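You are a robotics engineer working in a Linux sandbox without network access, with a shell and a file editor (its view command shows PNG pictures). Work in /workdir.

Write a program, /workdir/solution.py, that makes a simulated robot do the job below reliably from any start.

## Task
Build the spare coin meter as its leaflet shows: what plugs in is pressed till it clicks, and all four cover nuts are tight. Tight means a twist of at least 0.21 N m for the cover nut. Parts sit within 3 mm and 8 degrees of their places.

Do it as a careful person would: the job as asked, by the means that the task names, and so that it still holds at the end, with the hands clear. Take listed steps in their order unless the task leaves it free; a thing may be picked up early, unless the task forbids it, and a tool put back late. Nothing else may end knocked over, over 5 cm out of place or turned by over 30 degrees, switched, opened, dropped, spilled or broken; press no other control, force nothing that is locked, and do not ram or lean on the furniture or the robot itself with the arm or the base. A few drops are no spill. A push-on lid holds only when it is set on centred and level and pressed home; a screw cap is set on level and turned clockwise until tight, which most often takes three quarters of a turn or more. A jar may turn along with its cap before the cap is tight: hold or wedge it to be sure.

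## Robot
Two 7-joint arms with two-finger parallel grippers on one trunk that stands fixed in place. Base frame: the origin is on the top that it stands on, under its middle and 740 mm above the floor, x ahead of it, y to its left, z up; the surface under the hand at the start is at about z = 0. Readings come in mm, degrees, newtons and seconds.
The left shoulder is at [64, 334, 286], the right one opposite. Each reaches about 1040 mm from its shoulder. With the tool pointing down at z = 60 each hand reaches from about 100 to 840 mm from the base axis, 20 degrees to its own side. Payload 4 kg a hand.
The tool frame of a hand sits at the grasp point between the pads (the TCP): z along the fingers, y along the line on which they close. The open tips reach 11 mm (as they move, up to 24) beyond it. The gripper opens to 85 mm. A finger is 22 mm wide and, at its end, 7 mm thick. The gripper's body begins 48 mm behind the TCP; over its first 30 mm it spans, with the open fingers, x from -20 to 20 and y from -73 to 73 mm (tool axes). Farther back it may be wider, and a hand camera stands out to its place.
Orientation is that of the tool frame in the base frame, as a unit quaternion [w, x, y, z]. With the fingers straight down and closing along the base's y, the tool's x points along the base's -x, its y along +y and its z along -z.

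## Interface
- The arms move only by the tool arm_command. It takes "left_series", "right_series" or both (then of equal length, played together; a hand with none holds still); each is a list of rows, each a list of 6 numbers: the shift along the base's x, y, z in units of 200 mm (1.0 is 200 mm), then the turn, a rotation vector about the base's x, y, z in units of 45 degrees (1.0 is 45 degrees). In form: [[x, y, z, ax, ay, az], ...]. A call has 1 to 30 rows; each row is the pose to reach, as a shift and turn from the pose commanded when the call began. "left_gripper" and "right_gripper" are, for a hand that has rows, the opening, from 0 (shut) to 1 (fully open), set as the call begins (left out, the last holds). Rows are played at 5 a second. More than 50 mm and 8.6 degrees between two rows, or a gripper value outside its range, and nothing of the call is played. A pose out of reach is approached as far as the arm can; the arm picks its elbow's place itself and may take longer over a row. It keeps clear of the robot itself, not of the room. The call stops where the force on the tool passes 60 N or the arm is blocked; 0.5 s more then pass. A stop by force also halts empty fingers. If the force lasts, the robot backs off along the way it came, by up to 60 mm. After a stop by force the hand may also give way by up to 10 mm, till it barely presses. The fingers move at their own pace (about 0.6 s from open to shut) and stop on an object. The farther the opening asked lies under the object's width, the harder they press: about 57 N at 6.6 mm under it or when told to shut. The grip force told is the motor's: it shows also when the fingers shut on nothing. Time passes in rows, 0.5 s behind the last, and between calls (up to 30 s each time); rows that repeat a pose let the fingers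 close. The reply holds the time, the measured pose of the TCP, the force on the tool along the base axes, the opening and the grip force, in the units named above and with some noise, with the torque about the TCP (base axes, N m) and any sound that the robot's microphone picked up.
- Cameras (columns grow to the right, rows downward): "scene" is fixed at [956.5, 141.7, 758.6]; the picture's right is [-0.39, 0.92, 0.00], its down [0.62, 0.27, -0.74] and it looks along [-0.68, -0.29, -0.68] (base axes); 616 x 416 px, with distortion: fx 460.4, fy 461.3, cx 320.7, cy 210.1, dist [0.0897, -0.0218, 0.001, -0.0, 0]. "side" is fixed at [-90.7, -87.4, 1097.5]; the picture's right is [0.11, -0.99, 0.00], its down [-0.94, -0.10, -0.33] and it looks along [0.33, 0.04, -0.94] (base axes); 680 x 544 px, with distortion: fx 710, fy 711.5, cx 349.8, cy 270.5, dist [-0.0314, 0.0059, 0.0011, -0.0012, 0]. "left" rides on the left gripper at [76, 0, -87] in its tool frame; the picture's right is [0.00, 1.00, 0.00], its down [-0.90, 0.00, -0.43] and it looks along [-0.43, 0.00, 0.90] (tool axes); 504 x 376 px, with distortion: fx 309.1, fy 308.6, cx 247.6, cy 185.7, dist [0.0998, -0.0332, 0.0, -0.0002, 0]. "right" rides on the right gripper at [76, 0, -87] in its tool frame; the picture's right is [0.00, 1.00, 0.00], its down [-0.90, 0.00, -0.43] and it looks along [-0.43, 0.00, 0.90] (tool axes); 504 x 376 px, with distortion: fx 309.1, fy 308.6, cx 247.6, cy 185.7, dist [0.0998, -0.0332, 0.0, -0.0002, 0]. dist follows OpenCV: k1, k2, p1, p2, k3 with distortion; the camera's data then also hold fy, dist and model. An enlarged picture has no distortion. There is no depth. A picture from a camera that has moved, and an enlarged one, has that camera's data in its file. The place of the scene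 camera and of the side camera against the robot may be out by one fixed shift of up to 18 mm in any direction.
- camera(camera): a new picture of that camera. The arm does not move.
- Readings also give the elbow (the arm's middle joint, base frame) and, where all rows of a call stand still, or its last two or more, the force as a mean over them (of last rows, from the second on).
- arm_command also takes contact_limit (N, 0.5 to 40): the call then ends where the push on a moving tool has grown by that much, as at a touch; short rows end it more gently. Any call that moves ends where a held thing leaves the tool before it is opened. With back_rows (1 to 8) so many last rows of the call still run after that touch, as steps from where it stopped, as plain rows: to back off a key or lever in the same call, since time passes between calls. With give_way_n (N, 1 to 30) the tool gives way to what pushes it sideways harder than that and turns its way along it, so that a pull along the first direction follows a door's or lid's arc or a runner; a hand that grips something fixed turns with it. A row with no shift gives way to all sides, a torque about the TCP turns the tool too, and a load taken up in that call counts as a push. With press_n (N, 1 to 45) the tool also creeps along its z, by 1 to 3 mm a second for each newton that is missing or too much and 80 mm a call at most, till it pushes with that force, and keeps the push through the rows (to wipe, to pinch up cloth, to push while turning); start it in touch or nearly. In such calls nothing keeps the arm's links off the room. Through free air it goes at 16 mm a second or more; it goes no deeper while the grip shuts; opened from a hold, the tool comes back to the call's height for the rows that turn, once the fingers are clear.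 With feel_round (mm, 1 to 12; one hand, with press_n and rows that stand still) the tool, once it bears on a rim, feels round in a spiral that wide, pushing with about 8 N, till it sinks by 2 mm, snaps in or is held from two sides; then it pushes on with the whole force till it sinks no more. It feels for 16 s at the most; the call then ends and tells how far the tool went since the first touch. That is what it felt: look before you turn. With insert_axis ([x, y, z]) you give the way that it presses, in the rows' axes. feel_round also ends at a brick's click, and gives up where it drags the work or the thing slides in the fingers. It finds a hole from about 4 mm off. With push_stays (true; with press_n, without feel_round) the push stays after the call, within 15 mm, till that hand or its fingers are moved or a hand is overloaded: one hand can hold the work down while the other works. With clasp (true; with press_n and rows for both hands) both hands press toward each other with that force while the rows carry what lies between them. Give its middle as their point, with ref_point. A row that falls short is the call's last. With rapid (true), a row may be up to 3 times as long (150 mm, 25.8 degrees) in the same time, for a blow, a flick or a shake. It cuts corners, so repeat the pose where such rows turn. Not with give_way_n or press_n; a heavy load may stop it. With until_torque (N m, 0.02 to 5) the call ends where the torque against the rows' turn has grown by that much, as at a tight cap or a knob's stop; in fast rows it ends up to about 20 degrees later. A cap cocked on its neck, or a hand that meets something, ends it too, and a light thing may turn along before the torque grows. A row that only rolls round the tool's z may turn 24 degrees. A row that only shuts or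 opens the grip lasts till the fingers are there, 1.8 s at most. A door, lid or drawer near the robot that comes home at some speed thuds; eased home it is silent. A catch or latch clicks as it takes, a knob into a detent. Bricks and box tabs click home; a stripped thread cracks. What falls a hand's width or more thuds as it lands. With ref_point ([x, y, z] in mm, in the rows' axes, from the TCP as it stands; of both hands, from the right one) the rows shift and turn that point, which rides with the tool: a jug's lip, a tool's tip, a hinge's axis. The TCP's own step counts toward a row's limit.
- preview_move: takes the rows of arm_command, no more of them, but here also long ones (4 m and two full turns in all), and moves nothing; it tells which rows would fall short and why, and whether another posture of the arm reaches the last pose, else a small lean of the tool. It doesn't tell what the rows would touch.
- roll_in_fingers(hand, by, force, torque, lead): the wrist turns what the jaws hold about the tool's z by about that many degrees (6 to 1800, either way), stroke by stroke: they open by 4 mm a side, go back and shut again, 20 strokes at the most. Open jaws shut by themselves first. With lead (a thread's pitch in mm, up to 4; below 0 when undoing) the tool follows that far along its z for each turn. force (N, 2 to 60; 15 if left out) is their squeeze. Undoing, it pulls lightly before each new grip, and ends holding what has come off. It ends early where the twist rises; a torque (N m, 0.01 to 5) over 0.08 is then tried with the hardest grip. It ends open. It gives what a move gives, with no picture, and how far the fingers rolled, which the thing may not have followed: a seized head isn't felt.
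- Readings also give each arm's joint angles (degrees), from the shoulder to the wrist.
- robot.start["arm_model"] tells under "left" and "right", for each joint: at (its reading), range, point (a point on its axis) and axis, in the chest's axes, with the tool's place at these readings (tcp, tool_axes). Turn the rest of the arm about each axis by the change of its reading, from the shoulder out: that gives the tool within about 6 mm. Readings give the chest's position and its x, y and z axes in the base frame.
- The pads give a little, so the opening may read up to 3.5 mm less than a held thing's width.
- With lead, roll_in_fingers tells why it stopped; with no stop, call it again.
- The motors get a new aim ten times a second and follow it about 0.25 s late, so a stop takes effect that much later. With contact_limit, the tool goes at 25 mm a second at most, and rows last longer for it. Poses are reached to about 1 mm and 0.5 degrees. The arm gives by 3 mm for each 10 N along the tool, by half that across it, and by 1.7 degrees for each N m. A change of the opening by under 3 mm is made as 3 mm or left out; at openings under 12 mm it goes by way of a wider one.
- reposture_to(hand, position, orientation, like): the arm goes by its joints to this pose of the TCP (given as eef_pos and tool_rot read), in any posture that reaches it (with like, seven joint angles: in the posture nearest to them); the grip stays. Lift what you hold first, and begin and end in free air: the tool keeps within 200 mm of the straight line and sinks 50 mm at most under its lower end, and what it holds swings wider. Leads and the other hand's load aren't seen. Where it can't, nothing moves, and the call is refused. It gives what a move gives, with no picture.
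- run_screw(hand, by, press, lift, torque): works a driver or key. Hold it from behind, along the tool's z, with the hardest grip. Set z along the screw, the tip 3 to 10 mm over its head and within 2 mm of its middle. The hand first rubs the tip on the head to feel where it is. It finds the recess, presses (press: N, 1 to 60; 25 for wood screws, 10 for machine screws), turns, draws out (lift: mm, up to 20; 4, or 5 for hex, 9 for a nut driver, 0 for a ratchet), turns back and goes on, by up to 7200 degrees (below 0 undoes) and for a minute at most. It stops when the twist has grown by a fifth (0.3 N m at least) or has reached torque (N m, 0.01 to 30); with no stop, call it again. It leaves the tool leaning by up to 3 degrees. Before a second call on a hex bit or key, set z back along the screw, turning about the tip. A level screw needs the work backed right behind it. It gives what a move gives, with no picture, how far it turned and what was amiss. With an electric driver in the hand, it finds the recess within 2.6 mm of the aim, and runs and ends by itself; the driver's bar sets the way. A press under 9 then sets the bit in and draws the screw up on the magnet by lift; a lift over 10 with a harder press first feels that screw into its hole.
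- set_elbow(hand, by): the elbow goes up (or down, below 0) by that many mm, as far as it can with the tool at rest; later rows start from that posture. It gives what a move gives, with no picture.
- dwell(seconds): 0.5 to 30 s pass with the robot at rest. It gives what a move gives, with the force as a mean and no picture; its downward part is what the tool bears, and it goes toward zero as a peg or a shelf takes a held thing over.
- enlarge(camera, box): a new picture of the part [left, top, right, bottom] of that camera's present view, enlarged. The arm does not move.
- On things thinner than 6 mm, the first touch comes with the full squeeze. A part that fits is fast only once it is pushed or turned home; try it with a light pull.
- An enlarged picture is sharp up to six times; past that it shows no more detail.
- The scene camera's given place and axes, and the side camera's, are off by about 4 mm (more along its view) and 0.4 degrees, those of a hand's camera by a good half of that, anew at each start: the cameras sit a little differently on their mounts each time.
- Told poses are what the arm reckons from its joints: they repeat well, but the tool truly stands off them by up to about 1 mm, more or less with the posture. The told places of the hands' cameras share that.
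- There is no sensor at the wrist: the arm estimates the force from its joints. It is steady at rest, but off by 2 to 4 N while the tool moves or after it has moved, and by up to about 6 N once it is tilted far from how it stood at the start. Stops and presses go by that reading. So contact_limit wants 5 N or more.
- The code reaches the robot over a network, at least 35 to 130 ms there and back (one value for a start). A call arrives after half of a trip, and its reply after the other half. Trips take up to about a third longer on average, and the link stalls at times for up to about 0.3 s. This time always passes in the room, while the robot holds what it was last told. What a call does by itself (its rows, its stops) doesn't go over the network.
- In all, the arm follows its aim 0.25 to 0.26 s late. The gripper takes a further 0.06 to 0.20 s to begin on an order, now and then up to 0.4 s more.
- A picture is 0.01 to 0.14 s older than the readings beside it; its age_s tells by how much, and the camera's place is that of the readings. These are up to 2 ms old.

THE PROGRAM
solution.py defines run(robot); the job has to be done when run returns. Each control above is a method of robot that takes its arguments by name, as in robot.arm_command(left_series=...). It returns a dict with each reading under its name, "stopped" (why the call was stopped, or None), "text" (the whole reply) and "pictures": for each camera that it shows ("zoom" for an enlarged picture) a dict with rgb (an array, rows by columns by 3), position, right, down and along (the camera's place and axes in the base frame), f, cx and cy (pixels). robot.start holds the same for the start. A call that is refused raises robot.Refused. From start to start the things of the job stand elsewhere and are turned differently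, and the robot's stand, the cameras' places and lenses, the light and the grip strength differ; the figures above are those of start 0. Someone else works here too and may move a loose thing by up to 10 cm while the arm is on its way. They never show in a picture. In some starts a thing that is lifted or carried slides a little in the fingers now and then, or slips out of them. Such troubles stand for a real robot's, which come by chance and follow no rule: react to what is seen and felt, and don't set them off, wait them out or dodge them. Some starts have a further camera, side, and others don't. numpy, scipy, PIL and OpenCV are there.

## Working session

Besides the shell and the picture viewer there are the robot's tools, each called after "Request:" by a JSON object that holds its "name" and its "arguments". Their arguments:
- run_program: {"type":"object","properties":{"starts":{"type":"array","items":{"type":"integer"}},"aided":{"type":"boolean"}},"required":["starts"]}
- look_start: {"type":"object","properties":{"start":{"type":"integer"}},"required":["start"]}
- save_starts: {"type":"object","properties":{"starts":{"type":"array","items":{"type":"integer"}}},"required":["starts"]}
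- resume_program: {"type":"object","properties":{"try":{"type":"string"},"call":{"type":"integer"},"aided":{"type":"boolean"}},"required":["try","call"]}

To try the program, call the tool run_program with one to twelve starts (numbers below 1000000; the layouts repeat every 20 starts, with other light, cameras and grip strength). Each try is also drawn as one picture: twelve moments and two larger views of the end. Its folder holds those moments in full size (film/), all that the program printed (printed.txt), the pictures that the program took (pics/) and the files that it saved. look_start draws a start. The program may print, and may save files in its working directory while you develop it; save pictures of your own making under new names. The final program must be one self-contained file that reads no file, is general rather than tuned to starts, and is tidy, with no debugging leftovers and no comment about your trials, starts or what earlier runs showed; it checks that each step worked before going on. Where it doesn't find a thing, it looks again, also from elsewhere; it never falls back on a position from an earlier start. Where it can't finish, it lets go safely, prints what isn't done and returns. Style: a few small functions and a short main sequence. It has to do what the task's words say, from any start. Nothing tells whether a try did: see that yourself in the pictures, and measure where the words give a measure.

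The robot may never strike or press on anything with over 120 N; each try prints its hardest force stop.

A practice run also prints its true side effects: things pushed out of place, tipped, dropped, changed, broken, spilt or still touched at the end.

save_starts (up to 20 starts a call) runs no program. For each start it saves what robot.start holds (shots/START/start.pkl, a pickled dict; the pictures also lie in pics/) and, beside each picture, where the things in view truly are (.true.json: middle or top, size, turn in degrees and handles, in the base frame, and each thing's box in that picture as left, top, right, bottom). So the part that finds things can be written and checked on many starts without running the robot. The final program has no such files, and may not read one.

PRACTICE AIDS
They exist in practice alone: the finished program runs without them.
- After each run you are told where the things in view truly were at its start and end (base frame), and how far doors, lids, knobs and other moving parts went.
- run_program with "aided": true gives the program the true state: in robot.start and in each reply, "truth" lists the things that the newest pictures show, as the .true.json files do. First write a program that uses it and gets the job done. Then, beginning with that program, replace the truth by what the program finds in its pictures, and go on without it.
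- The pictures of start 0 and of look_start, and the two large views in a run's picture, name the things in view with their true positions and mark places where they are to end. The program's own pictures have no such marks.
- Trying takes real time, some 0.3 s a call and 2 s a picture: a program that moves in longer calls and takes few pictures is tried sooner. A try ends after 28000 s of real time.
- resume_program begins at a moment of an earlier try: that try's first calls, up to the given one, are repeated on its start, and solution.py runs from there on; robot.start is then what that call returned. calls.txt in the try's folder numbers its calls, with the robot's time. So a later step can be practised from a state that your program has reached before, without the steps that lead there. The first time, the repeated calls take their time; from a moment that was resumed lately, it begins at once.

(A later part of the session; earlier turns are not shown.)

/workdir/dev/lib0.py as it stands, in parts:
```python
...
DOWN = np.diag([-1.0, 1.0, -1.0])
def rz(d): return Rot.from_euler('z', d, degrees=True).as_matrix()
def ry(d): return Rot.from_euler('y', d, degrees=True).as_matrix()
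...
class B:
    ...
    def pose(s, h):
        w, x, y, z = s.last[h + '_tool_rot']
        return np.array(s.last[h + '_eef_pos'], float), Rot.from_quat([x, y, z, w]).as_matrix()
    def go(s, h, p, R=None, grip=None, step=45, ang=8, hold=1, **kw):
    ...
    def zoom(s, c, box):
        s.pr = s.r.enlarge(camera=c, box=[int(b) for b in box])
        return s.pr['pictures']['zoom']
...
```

View /workdir/dev/m.png

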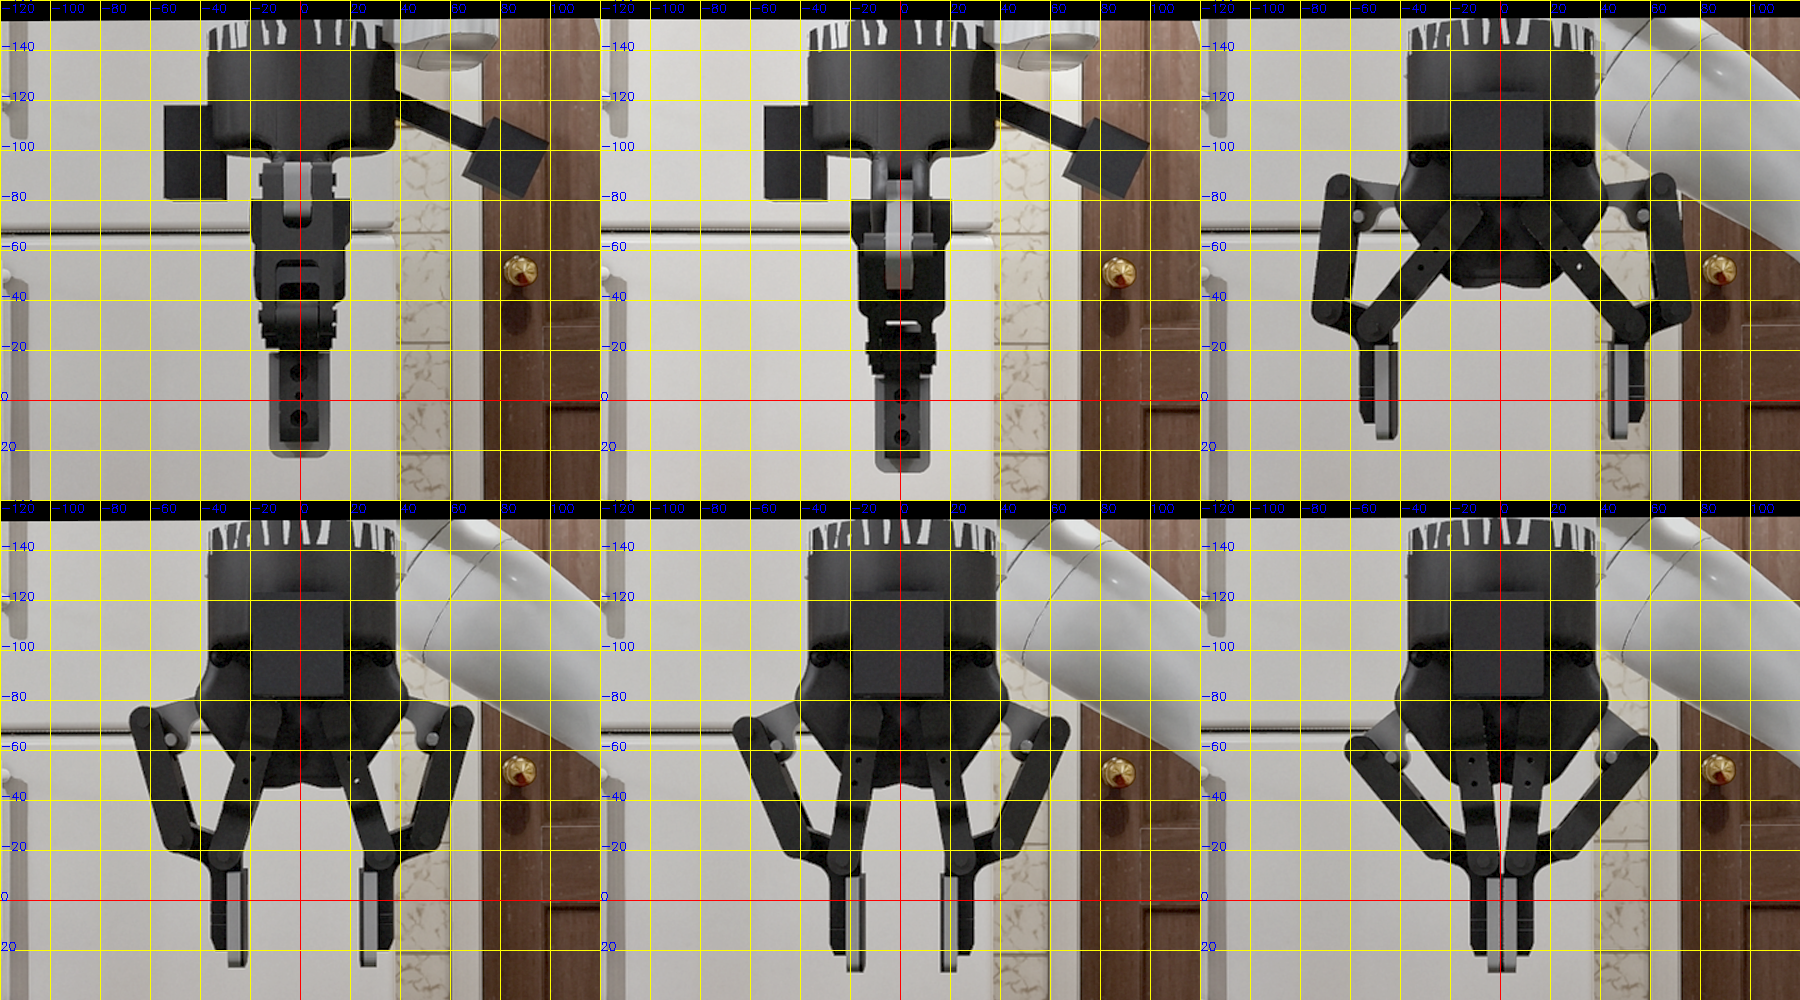

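```bash
cd /workdir
cat dev/lib0.py > solution.py; cat >> solution.py <<'E'
def run(robot):
    np.set_printoptions(precision=2, suppress=True)
    b = B(robot)
    b.go('left', [330, 450, 330], DOWN)
    for tgt, R in (([400, -150, 250], DOWN), ([300, -50, 150], rz(-90) @ DOWN), ([400, -400, 150], rz(-170) @ DOWN)):
        b.go('right', tgt, R)
        for i in range(4):
            p, Rr = b.pose('right')
            z = b.zoom('right', [0, 0, 504, 376]) if i < 2 else None
            print(p, Rot.from_matrix(Rr @ R.T).as_rotvec(degrees=True), b.last['right_contact_force'], z and (R.T @ (z['position'] - tgt), R.T @ z['along'] * 100, z['f'], z['cx'], z['cy'], z['rgb'].shape), b.last['time_s'])
            b.last = robot.arm_command(right_series=[[0] * 6] * (1 + i))
    print(b.last['text'])
    for i in range(6):
        b.last = robot.arm_command(right_series=[[0.001, 0, 0, 0, 0, 0]])
        print(b.pose('right')[0], b.last['time_s'])
    z = b.zoom('right', [100, 50, 200, 300]); print(z['f'], z['cx'], z['cy'], z['rgb'].shape)
    z = b.zoom('right', [100, 50, 140, 80]); print(z['f'], z['cx'], z['cy'], z['rgb'].shape)
    # near the base
    b.go('right', [380, -330, 150], rz(-180) @ DOWN)
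    p0, R0 = b.pose('right')
    for r in (60, 70, 80, 90, 100, 120):
        for th in (30, 35, 40):
            R = ry(th) @ rz(-180) @ DOWN
            v = Rot.from_matrix(R @ R0.T).as_rotvec(degrees=True)
            rows = [[*((np.array([60 + r, -330, z]) - p0) / 200), *(v / 45)] for z in (100, 10)]
            print(r, th, robot.preview_move(right_series=[[float(x) for x in q] for q in rows])['text'][:200])
E
```

```text
(no output)
```

Request:
{"name": "run_program", "arguments": {"starts": [1]}}

```text
start 1: the program ran to its end; ended at 33 s after 49 calls; force stops 0; side effects: none; picture: runs/008_start1/film.png
truly, at the start (base frame, mm): spare meter case middle [315.0, 107.0, 34.0], turned -92.0 degrees; circuit board middle [399.0, -126.0, 43.0], turned -90.0 degrees; coin chute middle [417.0, -260.0, 28.0], turned -94.0 degrees; token box middle [300.0, -106.0, 29.0], turned -90.0 degrees; meter cover middle [353.0, 360.0, 32.0], turned -90.0 degrees; relay middle [235.0, -73.0, 24.0], turned -90.0 degrees; timer module middle [235.0, -143.0, 24.0], turned -90.0 degrees; display module middle [161.0, -277.0, 20.0], turned -136.0 degrees; meter fuse middle [345.0, -262.0, 18.0], turned -46.0 degrees; coin sensor middle [300.0, -212.0, 23.0], turned -90.0 degrees; cover nut middle [208.0, 384.0, 16.0], turned -103.0 degrees; cover nut middle [39.0, 411.0, 7.0], turned 64.0 degrees; cover nut middle [212.0, 320.0, 16.0], turned 177.0 degrees; cover nut middle [193.0, 270.0, 16.0], turned -90.0 degrees; start button cap middle [115.0, -110.0, 8.0], turned 69.0 degrees; coin mouthpiece middle [173.0, -167.0, 18.0], turned 83.0 degrees
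truly, at the end (base frame, mm): spare meter case middle [315.0, 107.0, 34.0], turned -92.0 degrees; circuit board middle [399.0, -126.0, 43.0], turned -90.0 degrees; coin chute middle [417.0, -260.0, 28.0], turned -94.0 degrees; token box middle [300.0, -106.0, 29.0], turned -90.0 degrees; meter cover middle [353.0, 360.0, 32.0], turned -90.0 degrees; relay middle [235.0, -73.0, 24.0], turned -90.0 degrees; timer module middle [235.0, -143.0, 24.0], turned -90.0 degrees; display module middle [161.0, -277.0, 20.0], turned -136.0 degrees; meter fuse middle [345.0, -262.0, 18.0], turned -46.0 degrees; coin sensor middle [300.0, -212.0, 23.0], turned -90.0 degrees; cover nut middle [208.0, 384.0, 16.0], turned -103.0 degrees; cover nut middle [39.0, 411.0, 7.0], turned 64.0 degrees; cover nut middle [212.0, 320.0, 16.0], turned 177.0 degrees; cover nut middle [193.0, 270.0, 16.0], turned -90.0 degrees; start button cap middle [115.0, -110.0, 8.0], turned 69.0 degrees; coin mouthpiece middle [173.0, -167.0, 18.0], turned 83.0 degrees
0.9, 1.5, 0.3] None 15.4
[300.  -50.7 149.9] [0.   0.   0.16] [-1.3, 1.6, 0.3] None 16.5
[ 399.5 -400.2  149.9] [ 0.    0.   -0.24] [-0.9, 1.6, 1.3] (array([ 74.79,  -0.32, -85.9 ]), array([-43.13,  -0.06,  90.21]), 318.4, 247.8, 185.9, (376, 504, 3)) 21.0
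[ 399.6 -399.8  150.1] [-0.11 -0.01 -0.24] [-0.9, 1.7, 1.5] (array([ 74.96,  -0.69, -86.1 ]), array([-43.09,   0.02,  90.24]), 318.4, 247.8, 185.9, (376, 504, 3)) 21.9
[ 399.6 -399.8  150. ] [-0.11 -0.01 -0.24] [-0.9, 1.7, 1.2] None 22.9
[ 399.6 -399.8  150. ] [-0.11 -0.01 -0.24] [-0.8, 1.4, 1.5] None 24.1
time_s: 25.4
left_eef_pos: [329.8, 449.8, 330.6]
left_tool_rot: [0.0, 0.0, 1.0, 0.0]
left_contact_force: [-1.4, -0.1, 0.8]
left_mean force: [-1.51, -0.23, 0.87]
left_moment: [0.16, -0.28, -0.08]
left_width: 85.3
left_grasp_force: 0.0
left_joint angles: [-97.8, 26.5, -103.6, 102.3, 25.8, 85.0, 170.2]
left_elbow: [22.0, 509.0, 665.0]
right_eef_pos: [399.6, -399.8, 150.0]
right_tool_rot: [0.001, 0.996, 0.085, 0.0]
right_contact_force: [-0.8, 1.7, 1.4]
right_mean force: [-0.83, 1.56, 1.46]
right_moment: [-0.37, -0.13, 0.06]
right_width: 85.3
right_grasp_force: 0.1
right_joint angles: [-19.0, 18.3, -9.0, 118.1, 4.1, 43.9, 17.3]
right_elbow: [182.2, -378.0, 686.0]
right joints allow a turn about the tool's z of: [280.0, -230.0]
chest position: [-0.1, -0.0, 285.9]
chest axes: [[1.0, 0.0, 0.0], [0.0, 1.0, 0.0], [0.0, 0.0, 1.0]]
[ 400.6 -399.9  150.1] 26.2
[ 400.5 -399.9  150. ] 26.9
[ 400.5 -399.9  150. ] 27.7
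[ 400.5 -400.   150. ] 28.5
[ 400.5 -400.   150. ] 29.2
[ 401.6 -399.4  150.1] 30.0
472.7 382.0 203.7 (376, 504, 3)
3944.4 1835.2 1689.2 (376, 504, 3)
60 30 right hand would fall short: row 1, 2 (row 1: joint 4 at its end (1 is at the shoulder); short by 9.0 mm and 1.0 degrees; no clear posture reaches the last pose from here; it does with the tool turned
60 35 every row is in reach
60 40 every row is in reach
70 30 right hand would fall short: row 2 (row 2: joint 4 at its end (1 is at the shoulder); short by 75.0 mm and 0.0 degrees; no clear posture reaches the last pose from here; it does with the tool turned b
70 35 every row is in reach
70 40 every row is in reach
80 30 every row is in reach
80 35 every row is in reach
80 40 every row is in reach
90 30 every row is in reach
90 35 every row is in reach
90 40 every row is in reach
100 30 every row is in reach
100 35 every row is in reach
100 40 every row is in reach
120 30 every row is in reach
120 35 every row is in reach
120 40 every row is in reach
```

```bash
cd /workdir; head -13 runs/008_start1/printed.txt; head -12 runs/008_start1/calls.txt | cut -c1-200
```

```text
[ 399.9 -149.7  249.9] [0. 0. 0.] [1.7, 0.9, 1.9] (array([ 75.9,   0.7, -85.9]), array([-43.01,  -0.04,  90.28]), 318.4, 247.8, 185.9, (376, 504, 3)) 5.9
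[ 399.8 -149.9  250.1] [ 0.   -0.11  0.  ] [1.4, 0.9, 1.7] (array([ 76. ,   0.5, -86.1]), array([-43.07,   0.  ,  90.25]), 318.4, 247.8, 185.9, (376, 504, 3)) 6.8
[ 399.8 -149.9  250.1] [0. 0. 0.] [1.4, 1.0, 2.1] None 7.8
[ 399.8 -149.9  250.1] [0. 0. 0.] [1.6, 1.2, 1.7] None 9.0
[300.  -50.7 149.9] [-0.16 -0.   -0.  ] [-1.2, 1.5, 0.2] (array([ 76. ,  -0.5, -86. ]), array([-43.18,  -0.14,  90.2 ]), 318.4, 247.8, 185.9, (376, 504, 3)) 13.5
[300.  -50.7 149.9] [0.   0.   0.16] [-1.3, 1.6, 0.2] (array([ 76. ,  -0.5, -86.1]), array([-43.15,  -0.1 ,  90.21]), 318.4, 247.8, 185.9, (376, 504, 3)) 14.3
[300.  -50.7 149.9] [0.   0.   0.16] [-0.9, 1.5, 0.3] None 15.4
[300.  -50.7 149.9] [0.   0.   0.16] [-1.3, 1.6, 0.3] None 16.5
[ 399.5 -400.2  149.9] [ 0.    0.   -0.24] [-0.9, 1.6, 1.3] (array([ 74.79,  -0.32, -85.9 ]), array([-43.13,  -0.06,  90.21]), 318.4, 247.8, 185.9, (376, 504, 3)) 21.0
[ 399.6 -399.8  150.1] [-0.11 -0.01 -0.24] [-0.9, 1.7, 1.5] (array([ 74.96,  -0.69, -86.1 ]), array([-43.09,   0.02,  90.24]), 318.4, 247.8, 185.9, (376, 504, 3)) 21.9
[ 399.6 -399.8  150. ] [-0.11 -0.01 -0.24] [-0.9, 1.7, 1.2] None 22.9
[ 399.6 -399.8  150. ] [-0.11 -0.01 -0.24] [-0.8, 1.4, 1.5] None 24.1
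time_s: 25.4
1 4.5 s arm_command
2 5.9 s arm_command
3 6.0 s enlarge
4 6.8 s arm_command
5 6.8 s enlarge
6 7.8 s arm_command
7 9.0 s arm_command
8 10.3 s arm_command
9 13.5 s arm_command
10 13.6 s enlarge
11 14.3 s arm_command
12 14.4 s enlarge
```

```bash
cd /workdir
mkdir -p src; cat > src/10_geometry.py <<'E'
import itertools

import cv2
import numpy as np
from scipy.spatial.transform import Rotation

X, Y, Z = np.eye(3)


class Trouble(Exception):
    """A step did not work out."""


# ---------------------------------------------------------------- geometry (mm, degrees, 4 x 4 poses)

def unit(v):
    return v / (np.linalg.norm(v, axis=-1, keepdims=True) + 1e-12)


def shift(x=0.0, y=0.0, z=0.0):
    T = np.eye(4)
    T[:3, 3] = x, y, z
    return T


def turn(axis, degrees=1.0):
    T = np.eye(4)
    T[:3, :3] = Rotation.from_rotvec(np.multiply(axis, degrees), degrees=True).as_matrix()
    return T


def rotation_vector(T):
    return Rotation.from_matrix(T[:3, :3]).as_rotvec(degrees=True)


def angle(a, b):
    return np.degrees(np.arccos(np.clip(np.sum(unit(a) * unit(b), -1), -1, 1)))


def swing(a, b):
    """The least turn that takes direction a to direction b."""
    return turn(unit(np.cross(a, b)), angle(a, b))


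def heading(v):
    return np.degrees(np.arctan2(v[1], v[0]))


def wrap(degrees):
    return (degrees + 180) % 360 - 180


def inverse(T):
    return np.linalg.inv(T)


def carry(T, points):
    return points @ T[:3, :3].T + T[:3, 3]


def at(T, point):
    """The orientation of T at another place."""
    return shift(*(point - T[:3, 3])) @ T


def mismatch(A, B):
    """Distance and angle between two poses."""
    return np.linalg.norm(A[:3, 3] - B[:3, 3]), np.linalg.norm(rotation_vector(inverse(A) @ B))
E
cat > dev/motion0.py <<'E'
DOWN = turn(X, 180)
CAM = shift(76, 0, -86) @ turn(Y, -25.52) @ turn(Z, 90)
def rows_for(start, poses):
    rows, last = [], np.zeros(3)
    for T in poses:
        v = rotation_vector(T @ inverse(start))
        last = min((v + k * 360 * unit(v) for k in (-1, 0, 1)), key=lambda w: np.linalg.norm(w - last))
        rows.append([float(x) for x in (*((T[:3, 3] - start[:3, 3]) / 200), *(last / 45))])
    return rows
class Arm:
    def __init__(s, robot, name):
        s.robot, s.name, s.reply = robot, name, robot.start
        s.shoulder = np.array([60, 330 if name == 'left' else -330, 286.])
    def read(s, k): return s.reply[s.name + '_' + k]
    @property
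    def tool(s):
        T = shift(*s.read('eef_pos')); T[:3, :3] = Rotation.from_quat(np.roll(s.read('tool_rot'), -1)).as_matrix(); return T
    def posture(s, T):
        w = T[:3, 3] - 310 * T[:3, 2] - s.shoulder
        az = heading(w)
        L = turn(Z, -az) @ T
        sw = swing(-Z, L[:3, 2])
        return np.array([az, np.hypot(*w[:2]), T[2, 3], *rotation_vector(sw)[:2], heading((inverse(sw @ DOWN) @ L)[:3, 0])])
    def from_posture(s, q):
        T = turn(Z, q[0]) @ turn([q[3], q[4], 0]) @ DOWN @ turn(Z, q[5])
        p = s.shoulder + q[1] * turn(Z, q[0])[:3, 0] + 310 * T[:3, 2]
        return at(T, np.array([p[0], p[1], q[2]]))
    def reach(s, T):
        return 252 < np.linalg.norm(T[:3, 3] - 310 * T[:3, 2] - s.shoulder) < 715
    def path(s, T):
        a, b = s.posture(s.tool), s.posture(T)
        j = s.read('joint angles'); tw = (j[4] + j[6]) * (1 if s.name == 'left' else -1)
        a[5] = tw + wrap(a[5] - tw)
        for n in range(1, 200):
            P = [s.from_posture(a + (b - a) * i / n) for i in range(n + 1)]
            if all(d < 47 and g < 8.2 for d, g in map(mismatch, P, P[1:])): return P[1:]
    def play(s, poses, grip=None, **kw):
        for i in range(0, len(poses), 30):
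            a = {s.name + '_series': rows_for(s.tool, poses[i:i + 30])}
            if grip is not None: a[s.name + '_gripper'] = grip / 85
            s.reply = s.robot.arm_command(**a, **kw)
            if s.reply['stopped']: print('STOP', s.reply['stopped']); break
    def travel(s, T, **kw):
        s.play(s.path(T) + [T], **kw)
        d, g = mismatch(s.tool, T)
        if d > 3 or g > 1.5: print('short', s.name, d, g, s.posture(T).round(), s.read('joint angles'))
    def line(s, T, step=45, **kw):
        A = s.tool; d, g = mismatch(A, T); n = int(max(d / step, g / 8)) + 1
        v = rotation_vector(T @ inverse(A))
        s.play([at(turn(v, i / n) @ A, A[:3, 3] + (T[:3, 3] - A[:3, 3]) * i / n) for i in range(1, n + 1)] + [T], **kw)
    def viewpoint(s, target, az, off, dist, twist=0):
        """camera at dist, off degrees from the vertical, azimuth az relative to the arm's outward direction"""
        target = np.array(target, float)
        out = heading(target - s.shoulder)
        look = -(turn(Z, out + az) @ turn(Y, off))[:3, 2]
        C = turn(Z, out) @ DOWN @ turn(Z, twist) @ CAM
        v = rotation_vector(swing(C[:3, 2], look)); g = np.linalg.norm(v)
        C = turn(unit(v), max(0, g - 10)) @ C
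        return at(C, target - dist * look) @ inverse(CAM)
    def zoom(s, target, size):
        c = carry(inverse(s.tool @ CAM), np.array(target, float))
        u, v = c[:2] / c[2] * 312 + (247.6, 185.7)
        h = max(31.5, size / 2 / c[2] * 312); w = h * 504 / 376
        box = [max(0, u - w), max(0, v - h), min(504, u + w), min(376, v + h)]
        p = s.robot.enlarge(camera=s.name, box=[int(round(b)) for b in box])['pictures']['zoom']
        p['tool'] = s.tool; p['hand'] = s.name; p['width'] = s.read('width'); p['joints'] = s.read('joint angles')
        return p
import pickle, time
def truth(robot, name):
    return [np.array(t['centre']) for t in robot.start['truth'] if t['name'] == name]
E
cat > dev/e_geo.py <<'E'
def run(robot):
    t0 = time.time()
    L, R = Arm(robot, 'left'), Arm(robot, 'right')
    print(robot.start['truth'] if not isinstance(robot.start['truth'], list) else robot.start['truth'][:2])
    out = {'truth': robot.start['truth']}
    L.travel(L.from_posture([50, 330, 300, 0, 0, 0]))
    def views(arm, name, P, size, specs):
        for az, off, dist, tw in specs:
            T = arm.viewpoint(P, az, off, dist, tw)
            if not arm.reach(T): continue
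            arm.travel(T)
            out.setdefault(name + arm.name, []).append(arm.zoom(P, size))
    big = [(0, 25, 330, 0), (90, 30, 330, -90), (-90, 30, 330, 90), (180, 20, 330, 150), (0, 0, 330, 0)]
    views(R, 'case', truth(robot, 'spare meter case')[0], 270, big)
    views(R, 'board', truth(robot, 'circuit board')[0], 150, [(0, 30, 250, 0), (90, 35, 250, -90), (-90, 35, 250, 90), (0, 0, 250, 0)])
    small = [(0, 35, 200, 0), (70, 40, 200, -70), (-70, 40, 200, 70), (0, 5, 200, 0)]
    for n in ('coin chute', 'token box', 'relay', 'timer module', 'display module', 'meter fuse', 'coin sensor', 'start button cap', 'coin mouthpiece'):
        views(R, n, truth(robot, n)[0], 120 if n == 'token box' else 60, small)
    R.travel(R.from_posture([-50, 330, 300, 0, 0, 0]))
    views(L, 'case', truth(robot, 'spare meter case')[0], 270, big)
    views(L, 'cover', truth(robot, 'meter cover')[0], 270, big)
    views(L, 'nut', sorted(truth(robot, 'cover nut'), key=lambda p: p[0])[-1], 40, small)
    pickle.dump(out, open('geo.pkl', 'wb'))
    print('real', time.time() - t0)
E
cat > mk.sh <<'E'
#!/bin/bash
cd /workdir
cat src/*.py "$@" > solution.py
E
chmod +x mk.sh; ./mk.sh dev/motion0.py dev/e_geo.py; python3 -c "
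from solution import *
print(CAM.round(3))"
```

```text
[[  0.     -0.902  -0.431  76.   ]
 [  1.      0.      0.      0.   ]
 [  0.     -0.431   0.902 -86.   ]
 [  0.      0.      0.      1.   ]]
```

Request:
{"name": "run_program", "arguments": {"starts": [3,2], "aided": true}}

```text
start 3: the program ran to its end; ended at 186 s after 110 calls; force stops 0; side effects: none; picture: runs/009_start3/film.png
truly, at the start (base frame, mm): spare meter case middle [382.0, 146.0, 34.0], turned -93.0 degrees; circuit board middle [461.0, -78.0, 43.0], turned -90.0 degrees; coin chute middle [553.0, -205.0, 12.0], turned -53.0 degrees; token box middle [362.0, -58.0, 29.0], turned -90.0 degrees; meter cover middle [403.0, 410.0, 32.0], turned -90.0 degrees; relay middle [297.0, -25.0, 24.0], turned -90.0 degrees; timer module middle [297.0, -95.0, 24.0], turned -90.0 degrees; display module middle [299.0, -155.0, 20.0], turned -86.0 degrees; meter fuse middle [365.0, -220.0, 23.0], turned -90.0 degrees; coin sensor middle [468.0, -192.0, 17.0], turned 24.0 degrees; cover nut middle [110.0, 402.0, 7.0], turned 14.0 degrees; cover nut middle [285.0, 558.0, 7.0], turned 123.0 degrees; cover nut middle [232.0, 390.0, 16.0], turned -172.0 degrees; cover nut middle [201.0, 331.0, 11.0], turned 39.0 degrees; start button cap middle [182.0, -136.0, 8.0], turned 47.0 degrees; coin mouthpiece middle [214.0, -228.0, 18.0], turned 99.0 degrees
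truly, at the end (base frame, mm): spare meter case middle [382.0, 146.0, 34.0], turned -93.0 degrees; circuit board middle [461.0, -78.0, 43.0], turned -90.0 degrees; coin chute middle [553.0, -205.0, 12.0], turned -53.0 degrees; token box middle [362.0, -58.0, 29.0], turned -90.0 degrees; meter cover middle [403.0, 410.0, 32.0], turned -90.0 degrees; relay middle [297.0, -25.0, 24.0], turned -90.0 degrees; timer module middle [297.0, -95.0, 24.0], turned -90.0 degrees; display module middle [299.0, -155.0, 20.0], turned -86.0 degrees; meter fuse middle [365.0, -220.0, 23.0], turned -90.0 degrees; coin sensor middle [468.0, -192.0, 17.0], turned 24.0 degrees; cover nut middle [110.0, 402.0, 7.0], turned 14.0 degrees; cover nut middle [285.0, 558.0, 7.0], turned 123.0 degrees; cover nut middle [232.0, 390.0, 16.0], turned -172.0 degrees; cover nut middle [201.0, 331.0, 11.0], turned 39.0 degrees; start button cap middle [182.0, -136.0, 8.0], turned 47.0 degrees; coin mouthpiece middle [214.0, -228.0, 18.0], turned 99.0 degrees
[{'name': 'spare meter case', 'centre': [382.0, 146.0, 34.0], 'size': [200.0, 220.0, 67.0], 'yaw': -93.0, 'tilt': 0, 'foot_top_z': [0.0, 67.0]}, {'name': 'circuit board', 'centre': [461.0, -78.0, 43.0], 'size': [150.0, 100.0, 51.0], 'yaw': -90.0, 'tilt': 0, 'foot_top_z': [17.0, 68.0]}]
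real 156.52543091773987

start 2: the program ran to its end; ended at 174 s after 102 calls; force stops 0; side effects: none; picture: runs/009_start2/film.png
truly, at the start (base frame, mm): spare meter case middle [335.0, 50.0, 34.0], turned -90.0 degrees; circuit board middle [461.0, -178.0, 43.0], turned -90.0 degrees; coin chute middle [530.0, -290.0, 25.0], turned 42.0 degrees; token box middle [362.0, -158.0, 29.0], turned -90.0 degrees; meter cover middle [403.0, 310.0, 32.0], turned -90.0 degrees; relay middle [290.0, -205.0, 21.0], turned 78.0 degrees; timer module middle [279.0, -64.0, 15.0], turned -177.0 degrees; display module middle [191.0, -334.0, 16.0], turned -126.0 degrees; meter fuse middle [480.0, -73.0, 9.0], turned -83.0 degrees; coin sensor middle [285.0, -146.0, 17.0], turned -90.0 degrees; cover nut middle [294.0, 463.0, 7.0], turned 35.0 degrees; cover nut middle [117.0, 426.0, 7.0], turned -140.0 degrees; cover nut middle [214.0, 285.0, 16.0], turned 90.0 degrees; cover nut middle [301.0, 180.0, 9.0], turned 170.0 degrees; start button cap middle [153.0, -138.0, 8.0], turned 33.0 degrees; coin mouthpiece middle [263.0, -258.0, 18.0], turned 151.0 degrees
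truly, at the end (base frame, mm): spare meter case middle [335.0, 50.0, 34.0], turned -90.0 degrees; circuit board middle [461.0, -178.0, 43.0], turned -90.0 degrees; coin chute middle [530.0, -290.0, 25.0], turned 42.0 degrees; token box middle [362.0, -158.0, 29.0], turned -90.0 degrees; meter cover middle [403.0, 310.0, 32.0], turned -90.0 degrees; relay middle [290.0, -205.0, 21.0], turned 78.0 degrees; timer module middle [279.0, -64.0, 15.0], turned -177.0 degrees; display module middle [191.0, -334.0, 16.0], turned -126.0 degrees; meter fuse middle [480.0, -73.0, 9.0], turned -83.0 degrees; coin sensor middle [285.0, -146.0, 17.0], turned -90.0 degrees; cover nut middle [294.0, 463.0, 7.0], turned 35.0 degrees; cover nut middle [117.0, 426.0, 7.0], turned -140.0 degrees; cover nut middle [214.0, 285.0, 16.0], turned 90.0 degrees; cover nut middle [301.0, 180.0, 9.0], turned 170.0 degrees; start button cap middle [153.0, -138.0, 8.0], turned 33.0 degrees; coin mouthpiece middle [263.0, -258.0, 18.0], turned 151.0 degrees
[{'name': 'spare meter case', 'centre': [335.0, 50.0, 34.0], 'size': [200.0, 220.0, 67.0], 'yaw': -90.0, 'tilt': 0, 'foot_top_z': [0.0, 67.0]}, {'name': 'circuit board', 'centre': [461.0, -178.0, 43.0], 'size': [150.0, 100.0, 51.0], 'yaw': -90.0, 'tilt': 0, 'foot_top_z': [17.0, 68.0]}]
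real 149.8429868221283
```

```bash
cd /workdir; cat > dev/showgeo.py <<'E'
import pickle,cv2,numpy as np,sys
o3=pickle.load(open('runs/009_start3/geo.pkl','rb')); o2=pickle.load(open('runs/009_start2/geo.pkl','rb'))
print({k:len(v) for k,v in o3.items()},{k:len(v) for k,v in o2.items()})
rows=[(o3,'coin chuteright'),(o2,'relayright'),(o2,'timer moduleright'),(o3,'display moduleright'),(o3,'coin sensorright'),(o2,'meter fuseright'),(o2,'coin mouthpieceright'),(o3,'start button capright'),(o2,'nutleft')]
M=[]
for o,k in rows:
    ims=[(255*(p['rgb'][:,64:440,::-1]/255.)**0.7).astype('u1') for p in o[k]][:3]
    ims+= [ims[0]*0]*(3-len(ims))
    M.append(np.hstack(ims))
M.append(M[0]*0)
M=np.hstack([np.vstack(M[:5]),np.vstack(M[5:])])
cv2.imwrite('dev/m.png',cv2.resize(M,None,fx=.7,fy=.7,interpolation=cv2.INTER_AREA))
E
python3 dev/showgeo.py
```

```text
{'truth': 16, 'caseright': 5, 'boardright': 4, 'coin chuteright': 4, 'token boxright': 4, 'relayright': 4, 'timer moduleright': 4, 'display moduleright': 3, 'meter fuseright': 4, 'coin sensorright': 4, 'start button capright': 3, 'coin mouthpieceright': 1, 'caseleft': 5, 'coverleft': 5, 'nutleft': 4} {'truth': 16, 'caseright': 5, 'boardright': 4, 'coin chuteright': 4, 'token boxright': 4, 'relayright': 3, 'timer moduleright': 4, 'meter fuseright': 4, 'coin sensorright': 3, 'start button capright': 3, 'coin mouthpieceright': 3, 'caseleft': 5, 'coverleft': 5, 'nutleft': 3}
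```

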